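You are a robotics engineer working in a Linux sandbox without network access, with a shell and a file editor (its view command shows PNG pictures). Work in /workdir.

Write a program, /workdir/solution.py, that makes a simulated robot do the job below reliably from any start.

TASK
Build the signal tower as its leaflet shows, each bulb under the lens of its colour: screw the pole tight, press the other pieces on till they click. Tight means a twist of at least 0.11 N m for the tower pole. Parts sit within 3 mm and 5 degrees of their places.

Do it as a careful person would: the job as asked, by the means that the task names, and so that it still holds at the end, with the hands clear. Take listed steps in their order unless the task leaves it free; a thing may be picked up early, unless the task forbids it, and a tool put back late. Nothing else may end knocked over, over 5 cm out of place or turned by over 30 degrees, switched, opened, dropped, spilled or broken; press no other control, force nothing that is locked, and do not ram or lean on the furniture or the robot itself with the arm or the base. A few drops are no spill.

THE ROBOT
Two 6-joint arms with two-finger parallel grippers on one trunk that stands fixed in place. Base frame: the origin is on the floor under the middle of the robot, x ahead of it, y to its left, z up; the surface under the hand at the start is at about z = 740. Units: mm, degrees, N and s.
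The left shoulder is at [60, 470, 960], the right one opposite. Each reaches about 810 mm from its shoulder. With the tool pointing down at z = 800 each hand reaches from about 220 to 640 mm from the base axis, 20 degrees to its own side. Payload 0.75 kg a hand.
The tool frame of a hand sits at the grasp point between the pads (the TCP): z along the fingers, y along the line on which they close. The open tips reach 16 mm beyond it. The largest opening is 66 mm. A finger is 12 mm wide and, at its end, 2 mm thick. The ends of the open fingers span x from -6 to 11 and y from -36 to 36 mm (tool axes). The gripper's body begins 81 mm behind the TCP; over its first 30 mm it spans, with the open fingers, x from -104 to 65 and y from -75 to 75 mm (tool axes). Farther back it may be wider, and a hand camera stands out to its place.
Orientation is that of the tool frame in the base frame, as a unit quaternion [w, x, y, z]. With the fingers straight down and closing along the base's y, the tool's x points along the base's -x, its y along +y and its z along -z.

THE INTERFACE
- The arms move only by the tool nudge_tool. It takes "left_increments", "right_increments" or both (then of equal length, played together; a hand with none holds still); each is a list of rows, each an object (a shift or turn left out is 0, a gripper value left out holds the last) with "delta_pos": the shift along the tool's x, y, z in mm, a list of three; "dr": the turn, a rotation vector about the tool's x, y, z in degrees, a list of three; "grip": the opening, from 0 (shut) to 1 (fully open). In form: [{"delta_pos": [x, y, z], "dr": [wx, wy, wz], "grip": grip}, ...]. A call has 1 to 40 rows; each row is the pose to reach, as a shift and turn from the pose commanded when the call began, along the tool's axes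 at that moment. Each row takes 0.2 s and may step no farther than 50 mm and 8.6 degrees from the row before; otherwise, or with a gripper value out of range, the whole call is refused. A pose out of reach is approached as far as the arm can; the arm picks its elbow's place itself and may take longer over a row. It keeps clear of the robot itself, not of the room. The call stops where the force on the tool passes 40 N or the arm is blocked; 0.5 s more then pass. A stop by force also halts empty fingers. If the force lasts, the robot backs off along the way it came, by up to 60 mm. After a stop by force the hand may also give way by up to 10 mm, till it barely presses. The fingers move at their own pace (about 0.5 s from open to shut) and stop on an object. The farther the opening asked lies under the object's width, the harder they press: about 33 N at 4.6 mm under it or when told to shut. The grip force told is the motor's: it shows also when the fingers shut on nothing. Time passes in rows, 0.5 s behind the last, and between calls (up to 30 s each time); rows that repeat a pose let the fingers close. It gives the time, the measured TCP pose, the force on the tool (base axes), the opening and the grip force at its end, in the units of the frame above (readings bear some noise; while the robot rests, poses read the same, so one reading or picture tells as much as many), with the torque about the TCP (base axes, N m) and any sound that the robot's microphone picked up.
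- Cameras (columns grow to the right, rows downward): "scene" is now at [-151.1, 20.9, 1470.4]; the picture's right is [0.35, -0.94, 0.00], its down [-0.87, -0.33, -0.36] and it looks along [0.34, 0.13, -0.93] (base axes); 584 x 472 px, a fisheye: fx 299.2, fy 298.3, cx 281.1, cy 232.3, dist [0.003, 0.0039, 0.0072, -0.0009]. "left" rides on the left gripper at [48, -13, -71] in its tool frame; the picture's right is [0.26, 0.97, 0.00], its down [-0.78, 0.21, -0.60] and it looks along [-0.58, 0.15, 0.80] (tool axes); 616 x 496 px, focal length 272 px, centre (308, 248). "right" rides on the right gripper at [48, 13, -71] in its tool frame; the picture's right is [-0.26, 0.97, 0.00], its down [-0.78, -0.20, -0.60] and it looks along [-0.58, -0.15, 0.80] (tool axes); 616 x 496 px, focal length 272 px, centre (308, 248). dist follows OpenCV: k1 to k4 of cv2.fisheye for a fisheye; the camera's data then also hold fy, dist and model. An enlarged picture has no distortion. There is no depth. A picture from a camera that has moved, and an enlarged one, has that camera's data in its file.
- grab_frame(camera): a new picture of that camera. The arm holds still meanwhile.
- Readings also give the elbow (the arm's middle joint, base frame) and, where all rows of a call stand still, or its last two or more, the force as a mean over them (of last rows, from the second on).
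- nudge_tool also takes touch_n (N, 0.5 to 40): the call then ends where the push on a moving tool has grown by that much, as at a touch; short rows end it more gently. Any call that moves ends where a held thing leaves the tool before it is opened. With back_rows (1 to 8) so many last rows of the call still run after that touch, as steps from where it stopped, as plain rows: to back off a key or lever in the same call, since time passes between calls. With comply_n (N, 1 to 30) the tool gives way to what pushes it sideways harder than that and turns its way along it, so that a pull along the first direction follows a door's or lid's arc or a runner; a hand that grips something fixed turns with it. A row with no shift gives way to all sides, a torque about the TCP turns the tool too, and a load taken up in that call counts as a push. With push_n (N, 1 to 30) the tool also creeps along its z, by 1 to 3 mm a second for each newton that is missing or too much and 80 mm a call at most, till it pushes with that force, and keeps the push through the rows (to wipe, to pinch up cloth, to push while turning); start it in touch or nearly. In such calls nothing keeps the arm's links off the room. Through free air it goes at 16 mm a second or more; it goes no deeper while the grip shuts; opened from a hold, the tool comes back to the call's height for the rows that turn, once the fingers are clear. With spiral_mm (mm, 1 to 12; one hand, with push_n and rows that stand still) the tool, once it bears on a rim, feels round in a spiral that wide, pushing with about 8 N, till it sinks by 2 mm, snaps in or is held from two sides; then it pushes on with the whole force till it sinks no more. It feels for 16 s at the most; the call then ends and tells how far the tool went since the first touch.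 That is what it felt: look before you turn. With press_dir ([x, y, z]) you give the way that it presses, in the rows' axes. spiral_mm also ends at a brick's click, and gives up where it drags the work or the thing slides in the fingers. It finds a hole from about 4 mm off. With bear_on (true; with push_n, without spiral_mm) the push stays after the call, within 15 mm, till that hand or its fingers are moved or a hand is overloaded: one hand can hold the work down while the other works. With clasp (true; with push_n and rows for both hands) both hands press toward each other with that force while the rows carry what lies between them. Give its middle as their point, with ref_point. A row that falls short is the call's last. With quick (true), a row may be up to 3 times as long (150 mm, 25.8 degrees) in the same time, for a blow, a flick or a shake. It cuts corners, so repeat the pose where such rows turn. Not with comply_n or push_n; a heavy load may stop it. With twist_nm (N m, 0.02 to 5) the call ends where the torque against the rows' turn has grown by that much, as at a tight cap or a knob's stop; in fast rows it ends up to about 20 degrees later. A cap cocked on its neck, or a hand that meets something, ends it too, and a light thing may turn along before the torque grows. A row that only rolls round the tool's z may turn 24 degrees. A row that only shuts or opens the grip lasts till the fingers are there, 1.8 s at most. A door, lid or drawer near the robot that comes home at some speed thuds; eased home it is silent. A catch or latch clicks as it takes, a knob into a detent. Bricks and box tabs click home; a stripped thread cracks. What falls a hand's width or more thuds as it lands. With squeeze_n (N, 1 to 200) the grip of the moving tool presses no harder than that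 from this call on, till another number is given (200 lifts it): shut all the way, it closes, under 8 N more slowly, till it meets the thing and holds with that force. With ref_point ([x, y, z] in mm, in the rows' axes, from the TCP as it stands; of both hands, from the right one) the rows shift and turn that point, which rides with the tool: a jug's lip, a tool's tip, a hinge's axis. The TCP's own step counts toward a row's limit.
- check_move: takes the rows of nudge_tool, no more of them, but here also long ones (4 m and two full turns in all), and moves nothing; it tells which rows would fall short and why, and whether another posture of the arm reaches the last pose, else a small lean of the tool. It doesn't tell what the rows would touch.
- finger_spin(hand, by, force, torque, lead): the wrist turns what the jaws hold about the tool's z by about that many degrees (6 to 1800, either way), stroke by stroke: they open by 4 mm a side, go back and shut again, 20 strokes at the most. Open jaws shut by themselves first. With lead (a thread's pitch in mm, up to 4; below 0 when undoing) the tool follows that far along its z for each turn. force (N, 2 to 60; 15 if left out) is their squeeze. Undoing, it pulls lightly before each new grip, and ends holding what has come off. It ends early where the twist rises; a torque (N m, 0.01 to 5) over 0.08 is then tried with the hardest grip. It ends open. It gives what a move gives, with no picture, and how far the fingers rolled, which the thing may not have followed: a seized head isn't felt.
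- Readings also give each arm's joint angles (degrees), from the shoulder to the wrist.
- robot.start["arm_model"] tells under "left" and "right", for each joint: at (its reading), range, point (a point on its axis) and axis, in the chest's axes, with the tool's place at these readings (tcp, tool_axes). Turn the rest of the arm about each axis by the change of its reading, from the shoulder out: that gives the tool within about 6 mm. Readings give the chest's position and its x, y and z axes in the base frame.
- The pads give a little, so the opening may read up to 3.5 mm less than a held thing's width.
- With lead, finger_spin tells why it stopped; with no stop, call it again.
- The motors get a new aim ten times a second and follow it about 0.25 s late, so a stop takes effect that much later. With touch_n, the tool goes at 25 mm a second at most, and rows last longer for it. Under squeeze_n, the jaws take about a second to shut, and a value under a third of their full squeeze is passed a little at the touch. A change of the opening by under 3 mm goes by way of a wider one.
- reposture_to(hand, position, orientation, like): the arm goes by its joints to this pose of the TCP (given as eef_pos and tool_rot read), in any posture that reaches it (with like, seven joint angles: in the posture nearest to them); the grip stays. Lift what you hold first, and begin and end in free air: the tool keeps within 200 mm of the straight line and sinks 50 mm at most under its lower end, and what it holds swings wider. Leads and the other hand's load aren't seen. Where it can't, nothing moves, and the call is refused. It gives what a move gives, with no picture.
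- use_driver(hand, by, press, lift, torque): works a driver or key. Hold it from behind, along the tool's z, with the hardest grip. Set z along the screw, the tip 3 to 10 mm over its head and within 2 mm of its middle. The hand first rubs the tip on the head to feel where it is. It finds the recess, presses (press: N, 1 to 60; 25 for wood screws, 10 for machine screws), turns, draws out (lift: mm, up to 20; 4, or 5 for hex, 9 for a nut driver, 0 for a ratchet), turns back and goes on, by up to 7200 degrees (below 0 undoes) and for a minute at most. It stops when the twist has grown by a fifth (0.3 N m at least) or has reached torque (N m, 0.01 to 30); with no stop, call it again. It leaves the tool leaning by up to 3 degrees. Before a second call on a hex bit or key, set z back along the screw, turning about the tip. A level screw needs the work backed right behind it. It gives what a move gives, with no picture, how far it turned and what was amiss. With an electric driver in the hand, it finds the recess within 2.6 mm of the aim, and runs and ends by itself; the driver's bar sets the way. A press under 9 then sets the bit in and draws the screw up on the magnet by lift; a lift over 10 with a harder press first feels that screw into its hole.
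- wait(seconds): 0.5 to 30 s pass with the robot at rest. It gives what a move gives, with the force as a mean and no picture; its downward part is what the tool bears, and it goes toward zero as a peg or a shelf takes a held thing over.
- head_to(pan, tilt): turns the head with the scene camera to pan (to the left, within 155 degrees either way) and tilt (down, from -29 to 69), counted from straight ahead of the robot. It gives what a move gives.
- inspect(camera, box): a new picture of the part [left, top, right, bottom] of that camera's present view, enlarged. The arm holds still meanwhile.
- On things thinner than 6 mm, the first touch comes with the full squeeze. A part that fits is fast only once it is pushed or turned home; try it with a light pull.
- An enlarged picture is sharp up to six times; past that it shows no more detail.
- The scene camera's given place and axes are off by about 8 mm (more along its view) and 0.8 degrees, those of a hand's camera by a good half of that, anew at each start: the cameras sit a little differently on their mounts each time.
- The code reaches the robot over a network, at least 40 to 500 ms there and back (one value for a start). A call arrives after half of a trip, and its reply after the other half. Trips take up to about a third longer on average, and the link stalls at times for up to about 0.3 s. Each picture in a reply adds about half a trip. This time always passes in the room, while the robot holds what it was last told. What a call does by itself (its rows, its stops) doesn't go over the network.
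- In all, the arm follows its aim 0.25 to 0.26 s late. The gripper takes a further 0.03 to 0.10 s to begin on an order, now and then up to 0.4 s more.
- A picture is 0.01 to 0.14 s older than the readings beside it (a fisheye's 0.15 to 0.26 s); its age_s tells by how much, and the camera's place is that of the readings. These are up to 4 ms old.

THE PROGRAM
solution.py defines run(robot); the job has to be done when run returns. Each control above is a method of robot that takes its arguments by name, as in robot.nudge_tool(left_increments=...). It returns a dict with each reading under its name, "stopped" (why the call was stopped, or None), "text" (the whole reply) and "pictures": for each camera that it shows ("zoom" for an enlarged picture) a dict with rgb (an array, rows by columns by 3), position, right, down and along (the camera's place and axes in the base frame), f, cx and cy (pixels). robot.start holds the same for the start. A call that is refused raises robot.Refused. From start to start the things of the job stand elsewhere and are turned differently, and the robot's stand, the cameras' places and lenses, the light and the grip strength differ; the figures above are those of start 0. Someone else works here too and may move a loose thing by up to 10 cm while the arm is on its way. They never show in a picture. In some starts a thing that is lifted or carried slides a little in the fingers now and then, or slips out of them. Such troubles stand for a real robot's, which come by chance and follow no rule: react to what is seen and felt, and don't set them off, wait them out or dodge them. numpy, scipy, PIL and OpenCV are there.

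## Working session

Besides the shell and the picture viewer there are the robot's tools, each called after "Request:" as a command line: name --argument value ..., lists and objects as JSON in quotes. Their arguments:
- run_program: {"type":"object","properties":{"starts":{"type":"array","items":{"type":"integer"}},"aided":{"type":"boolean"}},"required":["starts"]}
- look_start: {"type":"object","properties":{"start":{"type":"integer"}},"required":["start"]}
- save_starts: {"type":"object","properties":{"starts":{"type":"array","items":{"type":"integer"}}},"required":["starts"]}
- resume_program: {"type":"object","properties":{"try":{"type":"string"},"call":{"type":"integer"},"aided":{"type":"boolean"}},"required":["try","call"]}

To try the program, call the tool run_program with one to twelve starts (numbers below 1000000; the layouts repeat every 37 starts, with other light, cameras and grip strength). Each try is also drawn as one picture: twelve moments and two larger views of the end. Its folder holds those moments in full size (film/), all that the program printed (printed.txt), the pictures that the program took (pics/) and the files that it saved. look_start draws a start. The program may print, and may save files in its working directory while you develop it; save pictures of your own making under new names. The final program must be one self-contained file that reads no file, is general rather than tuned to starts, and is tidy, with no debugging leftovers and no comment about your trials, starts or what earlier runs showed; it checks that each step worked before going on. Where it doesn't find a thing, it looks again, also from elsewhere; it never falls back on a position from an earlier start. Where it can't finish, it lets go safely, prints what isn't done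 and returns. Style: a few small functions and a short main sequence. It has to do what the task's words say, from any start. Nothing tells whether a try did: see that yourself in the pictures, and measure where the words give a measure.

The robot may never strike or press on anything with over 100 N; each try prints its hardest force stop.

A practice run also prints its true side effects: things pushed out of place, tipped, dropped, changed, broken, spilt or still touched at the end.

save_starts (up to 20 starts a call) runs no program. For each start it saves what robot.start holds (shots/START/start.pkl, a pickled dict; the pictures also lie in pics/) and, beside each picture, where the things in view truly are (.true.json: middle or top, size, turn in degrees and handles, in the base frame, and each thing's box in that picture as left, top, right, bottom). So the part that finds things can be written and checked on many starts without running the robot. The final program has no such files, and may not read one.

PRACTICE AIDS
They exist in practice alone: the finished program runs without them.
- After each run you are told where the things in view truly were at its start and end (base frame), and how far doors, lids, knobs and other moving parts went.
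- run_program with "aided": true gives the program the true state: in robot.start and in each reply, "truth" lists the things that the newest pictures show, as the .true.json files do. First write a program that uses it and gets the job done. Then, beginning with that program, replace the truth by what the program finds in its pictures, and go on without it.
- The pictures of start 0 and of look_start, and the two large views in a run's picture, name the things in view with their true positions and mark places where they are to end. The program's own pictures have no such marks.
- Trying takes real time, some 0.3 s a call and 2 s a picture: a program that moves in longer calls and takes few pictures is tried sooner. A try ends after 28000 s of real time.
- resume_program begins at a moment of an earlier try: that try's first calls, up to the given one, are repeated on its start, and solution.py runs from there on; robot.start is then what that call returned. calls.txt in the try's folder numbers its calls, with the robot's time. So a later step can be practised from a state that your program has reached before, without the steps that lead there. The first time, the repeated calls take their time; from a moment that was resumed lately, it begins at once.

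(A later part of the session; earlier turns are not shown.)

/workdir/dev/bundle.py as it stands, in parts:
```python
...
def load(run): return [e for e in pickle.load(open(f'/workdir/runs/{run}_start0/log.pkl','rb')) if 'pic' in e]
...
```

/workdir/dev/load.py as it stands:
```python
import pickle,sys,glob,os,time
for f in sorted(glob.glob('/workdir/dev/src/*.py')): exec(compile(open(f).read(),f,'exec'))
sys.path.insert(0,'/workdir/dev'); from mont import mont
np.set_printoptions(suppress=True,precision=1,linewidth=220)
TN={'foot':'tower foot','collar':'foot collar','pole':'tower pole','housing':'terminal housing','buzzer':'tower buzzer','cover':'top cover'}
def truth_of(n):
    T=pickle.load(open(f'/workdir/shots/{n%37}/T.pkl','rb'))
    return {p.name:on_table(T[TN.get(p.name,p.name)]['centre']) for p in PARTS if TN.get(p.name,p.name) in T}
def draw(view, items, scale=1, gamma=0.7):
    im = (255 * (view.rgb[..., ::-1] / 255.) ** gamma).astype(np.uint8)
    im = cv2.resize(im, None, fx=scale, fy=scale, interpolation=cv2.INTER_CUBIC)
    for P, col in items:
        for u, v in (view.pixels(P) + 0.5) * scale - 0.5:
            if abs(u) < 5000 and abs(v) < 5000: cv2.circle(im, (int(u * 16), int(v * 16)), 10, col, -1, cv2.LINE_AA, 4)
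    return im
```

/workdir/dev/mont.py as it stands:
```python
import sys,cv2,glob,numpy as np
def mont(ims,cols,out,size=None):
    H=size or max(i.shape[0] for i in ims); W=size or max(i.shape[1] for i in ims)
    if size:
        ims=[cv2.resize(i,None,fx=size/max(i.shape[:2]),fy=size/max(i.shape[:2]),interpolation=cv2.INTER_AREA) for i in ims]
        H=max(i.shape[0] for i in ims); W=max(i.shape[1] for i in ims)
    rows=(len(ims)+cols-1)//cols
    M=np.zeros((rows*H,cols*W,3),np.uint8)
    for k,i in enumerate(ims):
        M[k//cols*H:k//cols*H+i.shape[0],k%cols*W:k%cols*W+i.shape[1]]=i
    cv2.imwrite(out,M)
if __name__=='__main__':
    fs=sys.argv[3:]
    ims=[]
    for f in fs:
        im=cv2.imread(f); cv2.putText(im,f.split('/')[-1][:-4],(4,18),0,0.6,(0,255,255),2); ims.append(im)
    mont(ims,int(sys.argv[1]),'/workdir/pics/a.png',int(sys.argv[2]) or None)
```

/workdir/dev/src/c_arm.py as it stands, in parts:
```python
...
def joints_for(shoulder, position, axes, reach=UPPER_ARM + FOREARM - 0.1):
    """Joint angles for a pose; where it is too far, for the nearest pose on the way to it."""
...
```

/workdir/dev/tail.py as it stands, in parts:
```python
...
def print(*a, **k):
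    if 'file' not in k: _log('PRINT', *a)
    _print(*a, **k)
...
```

View /workdir/pics/a.png

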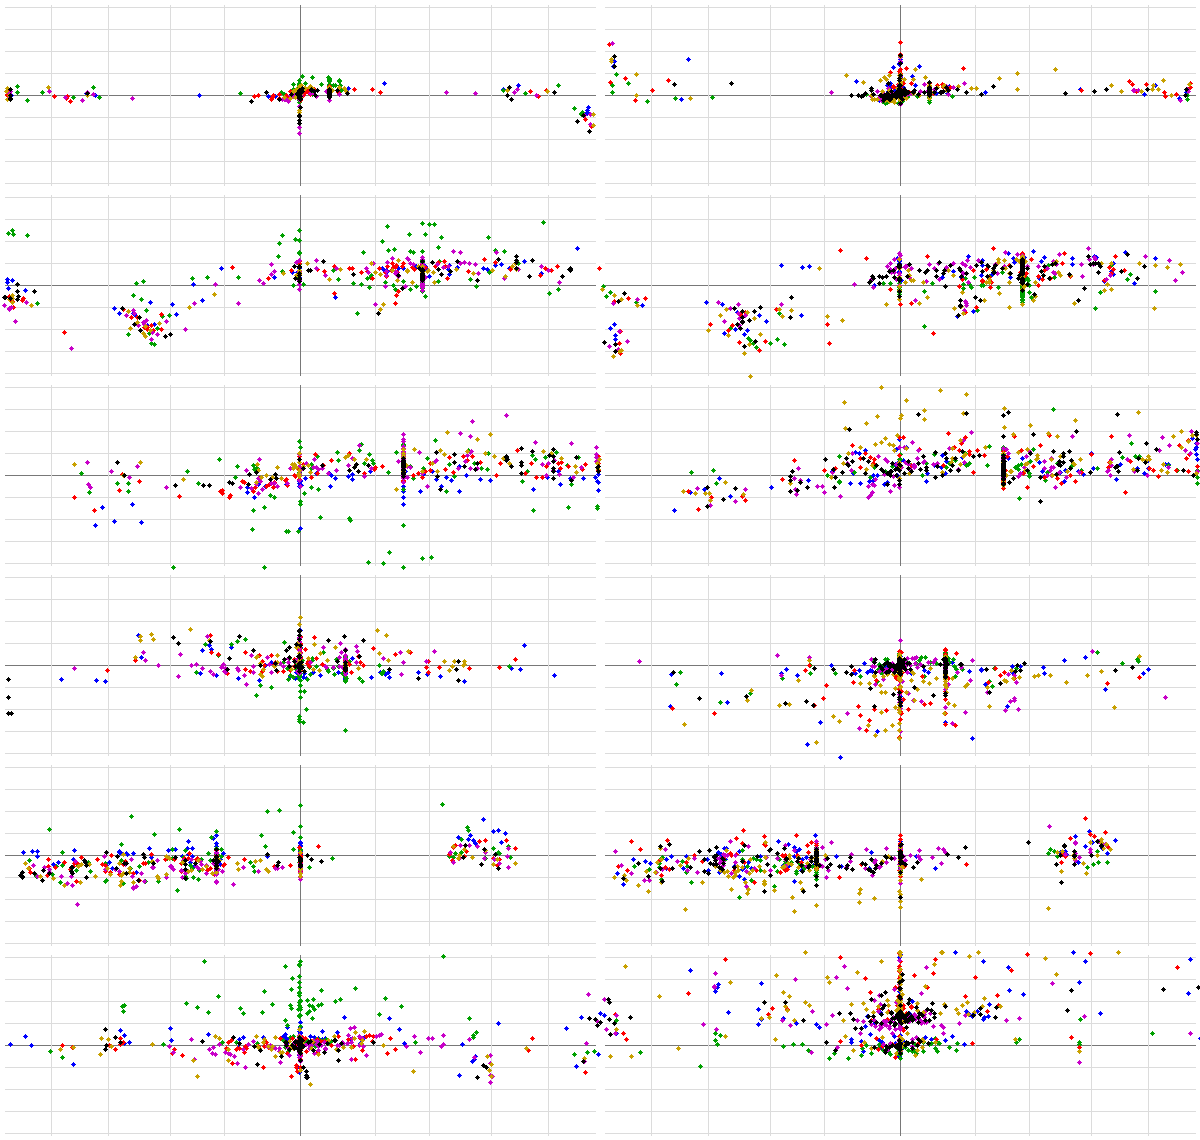

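```bash
cd /workdir; for s in 0 6 7 9; do echo "== $s"; awk '/PUT_ON/&&seen{p=1} /MOUNT  collar/{seen=1} p{print} /SEAT_MISS.*collar/{exit}' runs/026_start$s/log.txt | grep -v level_by | tail -14 | cut -c1-150; done; python dev/mont.py 3 520 runs/026_start9/fit0462.jpg runs/026_start9/find0467.jpg runs/026_start9/fit0460.jpg
```

```text
== 0
#49 t88 c22    DRIFT [-0.   0.4  0.3] [ 0.   0.1 -0. ]
#49 t88 c23    fit collar sc 0.77 moved [-0.2  0.4  0.2] tilt 0.1 base [392.3 -16.  770.3] collar(391 -9 766 t0)
#49 t88 c23    fit foot sc 0.58 moved [-0.   0.1 -0.1] tilt 0.1 base [393.2 -16.5 743.3] foot(391 -10 740 t0)
#52 t96 c23    settle r n3 miss [-0.   0.5  0.8] lag [-2.4 -0.7 -4. ]
#53 t96 c23    DRIFT [-0.4  0.1  0.3] [ 0.   0.1 -0.1]
#53 t96 c24    fit collar sc 0.77 moved [-0.5  0.1  0.2] tilt 0.1 base [392.7 -16.9 769.7] collar(391 -9 766 t0)
#53 t96 c24    fit foot sc 0.55 moved [-0.6 -0.4  0.3] tilt 0.3 base [392.4 -17.  743.5] foot(391 -10 740 t0)
#54 t98 c24    press r 0N read [392.1 -17.  777.5] held [391.6 -17.7 758.3] F [-2.6 -4.5  3.2] T [-0.29, 0.16, -0.02]
#55 t100 c24    press r 3N read [392.7 -16.8 777.1] held [392.3 -17.4 757.9] F [-2.8 -3.2  7.6] T [0.09, -0.3, -0.06]
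#55 t100 c24 PRESS_HOME right [392.6 -16.9 743.5] -> True collar(391 -9 766 t0) foot(391 -10 740 t0)
#57 t102 c24    grip r 1.0 w 65.9 gf 0.1 read [392.7 -17.5 777.2]
#58 t102 c25    fit collar sc 0.79 moved [-0.6 -0.8  0.4] tilt 0.2 base [392.  -17.7 758. ] collar(390 -10 754 t0)
#58 t102 c25    fit foot sc 0.65 moved [-0.2 -0.2  0. ] tilt 0.7 base [392.6 -17.  743.6] foot(391 -10 740 t0)
#58 t102 c25 SEAT_MISS  right collar -> [-0.5 -0.6  0.4] collar(390 -10 754 t0) foot(391 -10 740 t0)
== 6
#54 t125 c29    DRIFT [-0.1  0.4 -0.5] [-0.2  0.  -0.1]
#54 t125 c30    fit collar sc 0.73 moved [-0.2  0.1 -0.4] tilt 0.2 base [369.9 -23.4 769.5] collar(371 -23 764 t1)
#54 t125 c30    fit foot sc 0.53 moved [ 0.1  0.2 -0.2] tilt 0.1 base [371.3 -24.8 745.2] foot(372 -25 740 t0)
#57 t134 c30    settle l n3 miss [0.4 0.2 1.4] lag [-1.7  3.8 -6.3]
#58 t134 c31    fit collar sc 0.71 moved [-0.1  0.1 -0. ] tilt 0.3 base [370.6 -25.  770.8] collar(372 -25 765 t0)
#58 t134 c32    fit foot sc 0.49 moved [-0.3 -0.1  0.2] tilt 0.0 base [370.9 -25.  745.5] foot(372 -25 740 t0)
#59 t137 c32    press l 0N read [371.3 -24.9 779.3] held [371.1 -24.5 760.4] F [ 2.8 -3.3  3.3] T [0.21, 0.19, 0.03]
#60 t139 c32    press l 3N read [371.2 -24.4 778.2] held [371.  -24.  759.3] F [  7.9 -14.1  10.5] T [0.41, 0.01, -0.05]
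#60 t139 c32 PRESS_HOME left [370.9 -24.9 745.5] -> True collar(372 -25 765 t0) foot(372 -25 740 t0)
#62 t142 c32    grip l 1.0 w 66.1 gf 0.0 read [370.9 -22.6 778.5]
#63 t142 c32    DRIFT [-0.3  0.5 -0.3] [-0.3 -0.   0. ]
#63 t142 c32    fit collar sc 0.75 moved [-0.5  2.8  0.2] tilt 0.6 base [370.4 -22.2 759.7] collar(372 -22 754 t0)
#63 t142 c33    fit foot sc 0.60 moved [ 0.3  0.3 -0.1] tilt 0.1 base [371.2 -24.7 745.3] foot(372 -25 740 t0)
#63 t142 c33 SEAT_MISS  left collar -> [-0.8  2.5  0.3] collar(372 -22 754 t0) foot(372 -25 740 t0)
== 7
#44 t92 c19    settle l n2 miss [ 0.3 -0.3  0.5] lag [-2.3  1.4 -3.2]
#45 t92 c19    fit collar sc 0.73 moved [0.2 0.3 0.4] tilt 0.1 base [289.7  47.5 777.3] collar(286 40 776 t0)
#45 t92 c20    fit foot sc 0.48 moved [ 0.2 -0.5 -0.3] tilt 0.3 base [289.8  46.4 741.1] foot(286 39 740 t0)
#47 t98 c20    settle l n2 miss [-0.4  0.1 -0.3] lag [-2.8  1.9 -4.6]
#48 t98 c21    fit collar sc 0.73 moved [0.1 0.4 0. ] tilt 0.1 base [290.5  46.6 768.4] collar(287 39 767 t0)
#48 t98 c21    fit foot sc 0.49 moved [-0.1 -0.1 -0.2] tilt 0.2 base [289.9  46.2 740.9] foot(286 39 740 t0)
#49 t102 c21    press l 0N read [291.6  44.1 775.4] held [290.4  46.4 755.2] F [-0.9  0.1  5.5] T [0.22, 0.08, 0.01]
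#50 t104 c21    press l 3N read [291.8  44.  775.3] held [290.6  46.3 755.1] F [ 0.1 -0.8 11.1] T [0.23, -0.05, 0.05]
#50 t104 c21 PRESS_HOME left [289.9  46.1 740.9] -> True collar(287 39 767 t0) foot(286 39 740 t0)
#52 t106 c21    grip l 1.0 w 65.9 gf 0.1 read [291.7  46.1 775.5]
#53 t106 c21    DRIFT [-0.  -0.5  0.4] [ 0.1 -0.1  0. ]
#53 t106 c22    fit collar sc 0.76 moved [1.2 2.4 0.4] tilt 0.4 base [291.1  48.4 755.3] collar(287 41 754 t0)
#53 t106 c22    fit foot sc 0.63 moved [-0.5  0.2  0. ] tilt 0.7 base [289.6  46.1 740.9] foot(286 39 740 t0)
#53 t106 c22 SEAT_MISS  left collar -> [1.7 2.1 0.4] collar(287 41 754 t0) foot(286 39 740 t0)
== 9
#92 t157 c36    fit foot sc 0.77 moved [0.7 1.  0.3] tilt 0.7 base [372.4 -10.5 739.2] foot(375 -7 740 t0)
#94 t162 c36    settle l n2 miss [-0.9  0.1  1.7] lag [ 0.1  2.6 -5. ]
#95 t162 c36    fit collar sc 0.66 moved [-0.1  0.   0. ] tilt 0.1 base [372.6  -9.8 773.6] collar(375 -7 774 t0)
#95 t162 c37    fit foot sc 0.47 moved [ 0.2 -0.  -0.2] tilt 0.2 base [372.   -9.7 739.1] foot(375 -7 740 t0)
#98 t170 c37    settle l n3 miss [-0.5  0.4  0.3] lag [-1.2  3.2 -6.6]
#99 t170 c38    fit collar sc 0.66 moved [-0.1  0.2 -0. ] tilt 0.1 base [372.6 -10.1 765.7] collar(375 -8 766 t0)
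#99 t170 c38    fit foot sc 0.48 moved [-0.1  0.1  0.1] tilt 0.3 base [372.   -9.6 739.1] foot(375 -7 740 t0)
#100 t173 c38    press l 0N read [373.1 -10.  771.9] held [372.5  -9.  753.4] F [ 1.  -3.9  6.5] T [0.36, 0.18, 0.02]
#101 t174 c38    press l 3N read [373.2 -10.  771.9] held [372.6  -9.  753.4] F [-3.2  4.9  7.5] T [0.05, -0.11, 0.01]
#101 t174 c38 PRESS_HOME left [372.2  -9.8 739.1] -> True collar(375 -8 766 t0) foot(375 -7 740 t0)
#103 t176 c38    grip l 1.0 w 66.1 gf 0.2 read [373.6  -9.6 774.6]
#104 t176 c39    fit collar sc 0.70 moved [1.2 1.2 0.6] tilt 0.8 base [373.5  -8.7 753.7] collar(376 -6 754 t0)
#104 t176 c39    fit foot sc 0.60 moved [-0.4  0.4  0. ] tilt 1.0 base [372.1  -9.7 739.1] foot(375 -7 740 t0)
#104 t176 c39 SEAT_MISS  left collar -> [1.6 0.8 0.5] collar(376 -6 754 t0) foot(375 -7 740 t0)
```

View /workdir/pics/a.png

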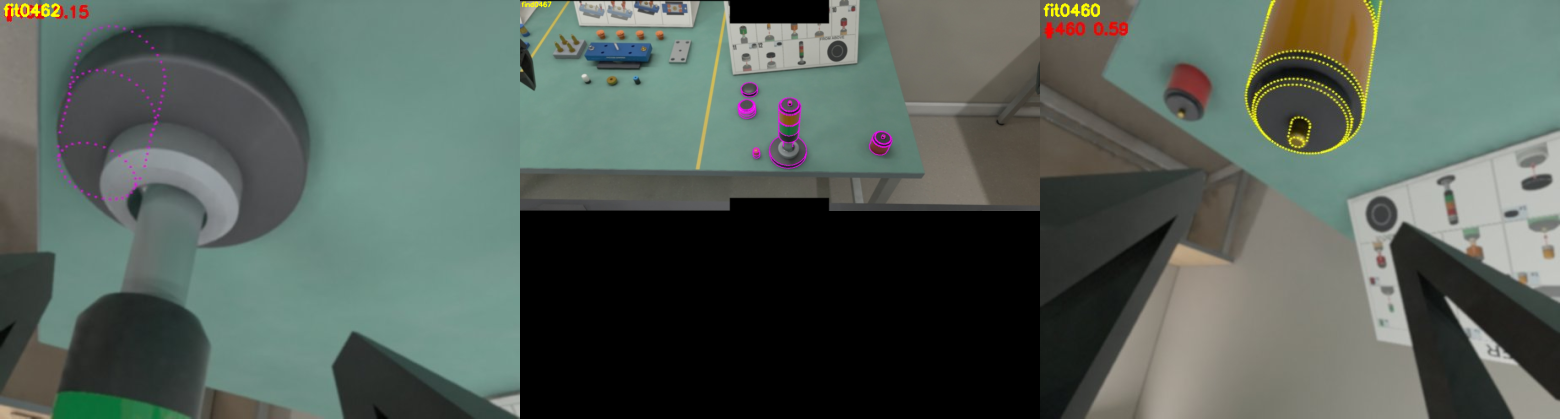

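```bash
cd /workdir; python - <<'E'
exec(open('dev/load.py').read())
M=pickle.load(open('runs/026_start9/moves.pkl','rb'))
SH={'left':np.array([60,470,960.]),'right':np.array([60,-470,960.])}
for m in M:
    if 457<=m['n']<=463:
        s=SH[m['side']]
        print(m['n'],m['side'],m['chain'][:4],len(m['poses']),'aim',m['aim'][0],joints_for(s,*m['aim']),'read',m['read'][0],joints_for(s,*m['read']), m['read'][1][:,2],m['read'][1][:,0])
V=pickle.load(open('runs/026_start9/views.pkl','rb'))
for v in V:
    if v['n'] in(460,462): print({k:v[k] for k in('eye','base','pose')})
E
sed -n '458,464p' runs/026_start9/calls.txt | cut -c1-300; ls runs/026_start9/pics | tail -5
```

```text
457 right ['play', 'rise', 'mount', 'g'] 4 aim [372.6 -24.2 991.4] [ 54.4 -49.5  50.8   1.5  75.5  -0.6] read [372.7 -24.3 974.5] [ 54.3 -48.   51.3   1.9  75.1  -2. ] [ 0.1  0.2 -1. ] [-0.5 -0.8 -0.2]
458 right ['play', 'travel', 'park', 'only'] 23 aim [ 300.  -498.3 1070. ] [  -6.1 -105.9  103.2   -0.7   85.3   -6.3] read [ 311.6 -501.2 1068.8] [  -7.9 -103.2  101.4    1.    85.1   -9.5] [ 0.1  0.  -1. ] [-1.  -0.  -0.1]
459 left ['play', 'travel', 'sight_tower', 'g'] 23 aim [355.6   4.5 990. ] [-57.6 -63.6  81.7   0.3  31.2  -0.2] read [358.4   6.2 999.6] [-57.4 -64.3  81.    0.9  32.2  -0.6] [ 0.4 -0.6 -0.8] [-0.4  0.6 -0.7]
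461 left ['play', 'travel', 'close_on', 'pick'] 15 aim [368.   61.9 840. ] [-44.4 -52.3  96.6 -64.4  25.   94.5] read [371.9  58.1 851.3] [-44.3 -53.1  95.4 -62.2  25.8  92.4] [ 0.1 -0.6 -0.8] [-0.1  0.8 -0.7]
463 left ['play', 'travel', 'park', 'survey'] 24 aim [ 300.   498.1 1070. ] [   8.  -109.   105.9   -1.6   81.1    8. ] read [ 299.7  498.3 1069.1] [   9.3 -108.4  105.6   -3.1   81.8    9.4] [ 0.2 -0.  -1. ] [-1.  -0.  -0.2]
{'eye': array([ 303.6,   62.2, 1020.7]), 'base': array([374.4, -25. , 740. ]), 'pose': (array([358.4,   6.1, 999.2]), array([[-0.4,  0.8,  0.4],
       [ 0.6,  0.5, -0.5],
       [-0.6,  0. , -0.8]]))}
{'eye': array([347.1, 132.6, 872. ]), 'base': array([368.1,  60.8, 740. ]), 'pose': (array([371.8,  58. , 850.9]), array([[-0.1,  1. ,  0.1],
       [ 0.8,  0.1, -0.6],
       [-0.7,  0. , -0.8]]))}
458 796.5 s nudge_tool
459 801.8 s nudge_tool
460 801.8 s inspect
461 807.7 s nudge_tool
462 807.7 s inspect
463 814.3 s nudge_tool
464 815.3 s head_to
544_zoom.png
545_zoom.json
545_zoom.png
546_zoom.json
546_zoom.png
```

```bash
cd /workdir; for s in 0 1 3 6 9; do echo "== $s"; awk '/SCREW_TIGHT/{p=1} p{print} /CENTRE_COLLAR/{exit}' runs/026_start$s/log.txt | grep "roll\|!!\|SEAT\|grip" | tail -11 | cut -c1-170; done; ls runs/026_start0 | grep -v jpg; cat runs/026_start0/printed.txt | tail -30
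```

```text
== 0
#126 t246 c34    grip r 0.65 w 42.6 gf 0.0 read [386.9 -20.4 813.9]
#127 t249 c34    roll r -270 -> -135 lag -0.7 read [387.6 -19.1 814. ] F [ 5.   5.8 -0.2] T [-0.13, 0.1, 0.04]
#128 t251 c34    grip r 0 w 23.2 gf 24.9 read [389.3 -21.2 814. ]
#130 t255 c34    !! stopped in row 10 (right hand): the torque grew by the amount asked; the commanded pose is now the measured one ['stopped in row 10 (right hand): the 
#130 t255 c34    roll r 270 -> -6 lag 0.0 read [389.7 -22.2 811.8] F [0.8 1.  0. ] T [-0.18, -0.13, -0.17]
#132 t259 c34    roll r 22 -> 16 lag 2.4 read [388.9 -22.8 811.7] F [-4.2 -7.2  3.3] T [0.28, -0.11, 0.29]
#134 t262 c34    grip r 0.65 w 42.4 gf 0.0 read [387.8 -19.5 814.6]
#135 t263 c34    grip r 1 w 65.3 gf 0.1 read [387.3 -19.6 813.2]
#136 t264 c34    roll r -16 -> -0 lag 0.7 read [387.  -19.1 813.4] F [ 0.  -0.3 -1.7] T [-0.12, -0.01, 0.0]
#137 t264 c35 SEAT_MISS  right pole -> [0.6 0.3 0.4] pole(385 -16 764 t0) foot(385 -16 740 t0)
#138 t264 c36 SEAT_MISS  right pole -> [0.7 0.3 0.4] pole(385 -16 764 t0) foot(385 -16 740 t0)
== 1
#187 t387 c95    grip l 0.65 w 42.8 gf 0.0 read [420.3  41.7 803.5]
#188 t390 c95    roll l -270 -> -135 lag -0.5 read [422.7  42.  805.4] F [-1.   0.6 -1.4] T [0.01, 0.1, 0.02]
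#189 t392 c95    grip l 0 w 23.6 gf 25.8 read [421.2  41.5 805.7]
#191 t396 c95    !! stopped in row 10 (left hand): the torque grew by the amount asked; the commanded pose is now the measured one ['stopped in row 10 (left hand): the to
#191 t396 c95    roll l 270 -> -17 lag 0.0 read [421.1  42.2 803.6] F [-4.9  6.6 -0.4] T [-0.38, -0.13, -0.18]
#193 t400 c95    roll l 22 -> 5 lag 2.5 read [420.6  43.  802.9] F [ 6.6 -9.3  4.5] T [0.39, 0.11, 0.21]
#195 t404 c95    grip l 0.65 w 42.9 gf 0.2 read [419.8  43.3 801.8]
#196 t406 c95    grip l 1 w 65.8 gf 0.1 read [419.7  43.5 801.4]
#197 t407 c95    roll l -5 -> -0 lag 1.1 read [420.6  43.5 802.1] F [-1.2  0.9 -3.4] T [-0.06, -0.12, -0.06]
#198 t407 c97 SEAT_MISS  left pole -> [-1.6  1.2 -0.4] pole(418 43 764 t0) foot(418 43 740 t0)
#199 t407 c98 SEAT_MISS  left pole -> [-0.7  0.6 -0.1] pole(418 43 764 t0) foot(418 43 740 t0)
== 3
#172 t335 c47    grip r 0.65 w 42.6 gf 0.0 read [326.  -14.5 807.7]
#173 t338 c47    roll r -270 -> -135 lag -0.7 read [324.3 -11.7 810.6] F [ 2.   4.5 -0.4] T [-0.24, 0.04, 0.03]
#174 t340 c47    grip r 0 w 23.4 gf 25.1 read [325.6 -13.1 809.7]
#176 t344 c47    !! stopped in row 10 (right hand): the torque grew by the amount asked; the commanded pose is now the measured one ['stopped in row 10 (right hand): the 
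#176 t344 c47    roll r 270 -> -14 lag 0.0 read [325.7 -13.7 807.8] F [-4.2 -6.4 -0.3] T [-0.01, -0.34, -0.15]
#178 t348 c47    roll r 22 -> 8 lag 2.5 read [325.6 -14.  807.6] F [ 2.3 -1.9  4. ] T [0.07, 0.03, 0.3]
#180 t351 c47    grip r 0.65 w 42.6 gf 0.0 read [325.  -13.6 807.3]
#181 t352 c47    grip r 1 w 65.4 gf 0.1 read [325.6 -14.1 807.7]
#182 t353 c47    roll r -8 -> -0 lag 0.8 read [323.  -11.7 807.6] F [ 3.   3.2 -2.9] T [-0.05, -0.07, 0.01]
#183 t353 c48 SEAT_MISS  right pole -> [0.7 0.6 0.2] pole(322 -10 764 t0) foot(322 -10 740 t0)
#184 t353 c49 SEAT_MISS  right pole -> [0.7 0.6 0.2] pole(322 -10 764 t0) foot(322 -10 740 t0)
== 6
#137 t314 c44    grip r 0.65 w 42.6 gf 0.0 read [368.4 -29.7 811. ]
#138 t318 c44    roll r -270 -> -135 lag -0.8 read [368.2 -27.8 811.5] F [1.5 1.  0. ] T [-0.2, 0.15, 0.01]
#139 t319 c44    grip r 0 w 23.7 gf 25.5 read [369.  -28.6 810.8]
#141 t324 c44    !! stopped in row 10 (right hand): the torque grew by the amount asked; the commanded pose is now the measured one ['stopped in row 10 (right hand): the 
#141 t324 c44    roll r 270 -> -2 lag 0.0 read [370.  -29.2 809.5] F [4.  7.1 2.8] T [-0.3, 0.14, -0.21]
#143 t328 c44    roll r 22 -> 20 lag 2.2 read [369.1 -30.  808.4] F [11.9 11.7  8.8] T [-0.23, 0.24, 0.3]
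#145 t332 c44    grip r 0.65 w 42.6 gf 0.0 read [366.2 -28.9 808.9]
#146 t334 c44    grip r 1 w 65.6 gf 0.2 read [365.7 -28.2 809.1]
#147 t335 c44    roll r -20 -> 0 lag 0.6 read [365.6 -28.3 809.5] F [-3.2 -3.9 -0.5] T [-0.13, 0.04, 0.04]
#148 t335 c45 SEAT_MISS  right pole -> [0.7 0.5 0.3] pole(370 -34 764 t0) foot(370 -34 740 t0)
#149 t335 c46 SEAT_MISS  right pole -> [0.7 0.4 0.4] pole(370 -34 764 t0) foot(370 -34 740 t0)
== 9
#183 t335 c51    grip r 0.65 w 42.5 gf 0.0 read [374.9 -20.  808.8]
#184 t338 c51    roll r -270 -> -135 lag -0.4 read [374.4 -19.8 808.6] F [-5.1 -6.9 -2. ] T [0.16, -0.15, 0.02]
#185 t340 c51    grip r 0 w 23.8 gf 22.0 read [375.6 -21.1 808.4]
#187 t345 c51    !! stopped in row 8 (right hand): the torque grew by the amount asked; the commanded pose is now the measured one ['stopped in row 8 (right hand): the to
#187 t345 c51    roll r 270 -> -35 lag 0.0 read [376.9 -20.3 806.7] F [ 7.4 12.   3.1] T [-0.24, 0.12, -0.16]
#189 t348 c51    roll r 22 -> -13 lag 2.1 read [377.2 -21.9 806.7] F [ 2.1 -2.1  3.9] T [0.21, -0.15, 0.16]
#191 t351 c51    grip r 0.65 w 42.6 gf 0.0 read [373.5 -19.9 807.1]
#192 t352 c51    grip r 1 w 65.7 gf 0.1 read [373.4 -19.1 807.5]
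#193 t353 c51    roll r 13 -> -0 lag 1.5 read [373.8 -19.3 808.4] F [ 0.8  0.7 -0.3] T [-0.13, 0.1, -0.01]
#194 t353 c52 SEAT_MISS  right pole -> [0.7 0.4 0.4] pole(369 -15 764 t0) foot(369 -15 740 t0)
#195 t353 c53 SEAT_MISS  right pole -> [0.7 0.4 0.4] pole(369 -15 764 t0) foot(369 -15 740 t0)
calls.txt
film
film.png
log.txt
moves.pkl
pics
printed.txt
solution.py
views.pkl
The signal tower is built.
```

```bash
cd /workdir; for s in 0 1 3 5 6 7 8 9; do echo "== $s"; awk '/SCREW_TIGHT/{p=1} p{print} /CENTRE_COLLAR/{exit}' runs/026_start$s/log.txt | grep "roll . 270\|roll . -270\|roll . 22" | sed -E 's/.*roll . (-?[0-9]+) -> (-?[0-9]+) lag (\S+).*T \[.*, (.*)\]/\1>\2:\3(\4)/' | tr '\n' ' '; echo; grep -o "grip . 0 w 4[89]\S* gf \S*" runs/026_start$s/log.txt | head -3 | tr '\n' ' '; echo; done
```

```text
== 0
270>135:0.5(0.09) -270>-135:-0.7(-0.01) 270>135:0.7(0.07) -270>-135:-0.8(0.02) 270>135:0.5(0.06) -270>-135:-0.7(0.02) 270>135:0.3(0.07) -270>-135:-0.8(0.0) 270>135:0.8(0.12) -270>-135:-0.7(0.04) 270>-6:0.0(-0.17) 22>16:2.4(0.29) 
grip l 0 w 49.1 gf 32.6 grip l 0 w 49.7 gf 3.8 grip l 0 w 48.2 gf 32.7 
== 1
270>135:0.6(0.11) -270>-135:-0.5(-0.02) 270>135:0.6(0.0) -270>-135:-0.2(0.01) 270>135:1.0(0.02) -270>-135:-0.5(0.03) 270>135:1.0(0.02) -270>-135:-0.5(-0.02) 270>135:0.8(0.07) -270>-135:-0.5(0.02) 270>-17:0.0(-0.18) 22>5:2.5(0.21) 
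grip l 0 w 48.8 gf 32.9 grip r 0 w 48.4 gf 33.1 grip r 0 w 48.7 gf 33.1 
== 3
270>135:0.3(0.03) -270>-135:-0.6(-0.01) 270>135:0.5(0.02) -270>-135:-0.8(0.04) 270>135:0.2(0.02) -270>-135:-0.8(-0.01) 270>135:0.3(0.0) -270>-135:-0.7(-0.02) 270>135:0.4(0.06) -270>-135:-0.7(0.03) 270>-14:0.0(-0.15) 22>8:2.5(0.3) 
grip r 0 w 48.8 gf 32.9 grip l 0 w 48.5 gf 32.4 grip l 0 w 48.6 gf 33.0 
== 5
270>135:0.5(0.1) -270>-135:-0.4(-0.05) 270>135:0.3(0.09) -270>-135:-0.9(0.03) 270>135:0.3(0.1) -270>-135:-0.9(-0.01) 270>135:0.2(0.1) -270>-135:-0.8(0.01) 270>135:0.8(0.04) -270>-135:-0.9(0.02) 270>17:0.0(-0.22) 22>39:2.6(0.35) 
grip l 0 w 48.6 gf 32.7 grip l 0 w 48.6 gf 32.8 grip l 0 w 48.3 gf 32.7 
== 6
270>135:0.6(0.09) -270>-135:-0.6(0.0) 270>135:0.2(0.08) -270>-135:-0.6(-0.03) 270>135:0.2(-0.01) -270>-135:-0.7(-0.02) 270>135:0.6(0.08) -270>-135:-0.8(-0.04) 270>135:0.4(0.07) -270>-135:-0.8(0.01) 270>-2:0.0(-0.21) 22>20:2.2(0.3) 
grip l 0 w 49.1 gf 25.0 grip l 0 w 49.3 gf 8.6 grip l 0 w 49.0 gf 25.2 
== 7
270>135:0.5(0.08) -270>-135:-0.8(0.02) 270>135:0.7(0.09) -270>-135:-0.7(0.02) 270>135:0.6(0.06) -270>-135:-0.8(0.07) 270>135:0.7(0.05) -270>-135:-0.8(0.02) 270>135:0.5(0.05) -270>-135:-0.7(0.01) 270>2:0.0(-0.19) 22>24:1.9(0.3) 
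grip l 0 w 48.9 gf 26.1 grip l 0 w 49.2 gf 3.3 grip l 0 w 49.5 gf 2.9 
== 8
270>135:0.6(0.05) -270>-135:-0.9(0.04) 270>135:0.7(0.07) -270>-135:-1.0(0.01) 270>135:0.4(-0.02) -270>-135:-0.6(0.05) 270>135:0.5(0.03) -270>-135:-1.0(0.01) 270>135:0.1(0.03) -270>-135:-0.9(0.0) 270>-11:0.0(-0.13) 22>11:2.8(0.32) 
grip l 0 w 49.1 gf 33.2 grip l 0 w 49.7 gf 8.8 grip l 0 w 48.5 gf 33.0 
== 9
270>135:0.6(0.0) -270>-135:-0.6(0.03) 270>135:0.3(0.05) -270>-135:-0.7(0.0) 270>135:0.5(0.06) -270>-135:-0.5(-0.01) 270>135:0.6(0.07) -270>-135:-0.7(-0.02) 270>135:0.6(0.02) -270>-135:-0.4(0.02) 270>-35:0.0(-0.16) 22>-13:2.1(0.16) 
grip l 0 w 48.8 gf 21.5 grip l 0 w 49.3 gf 9.5 grip l 0 w 48.6 gf 21.2 
```

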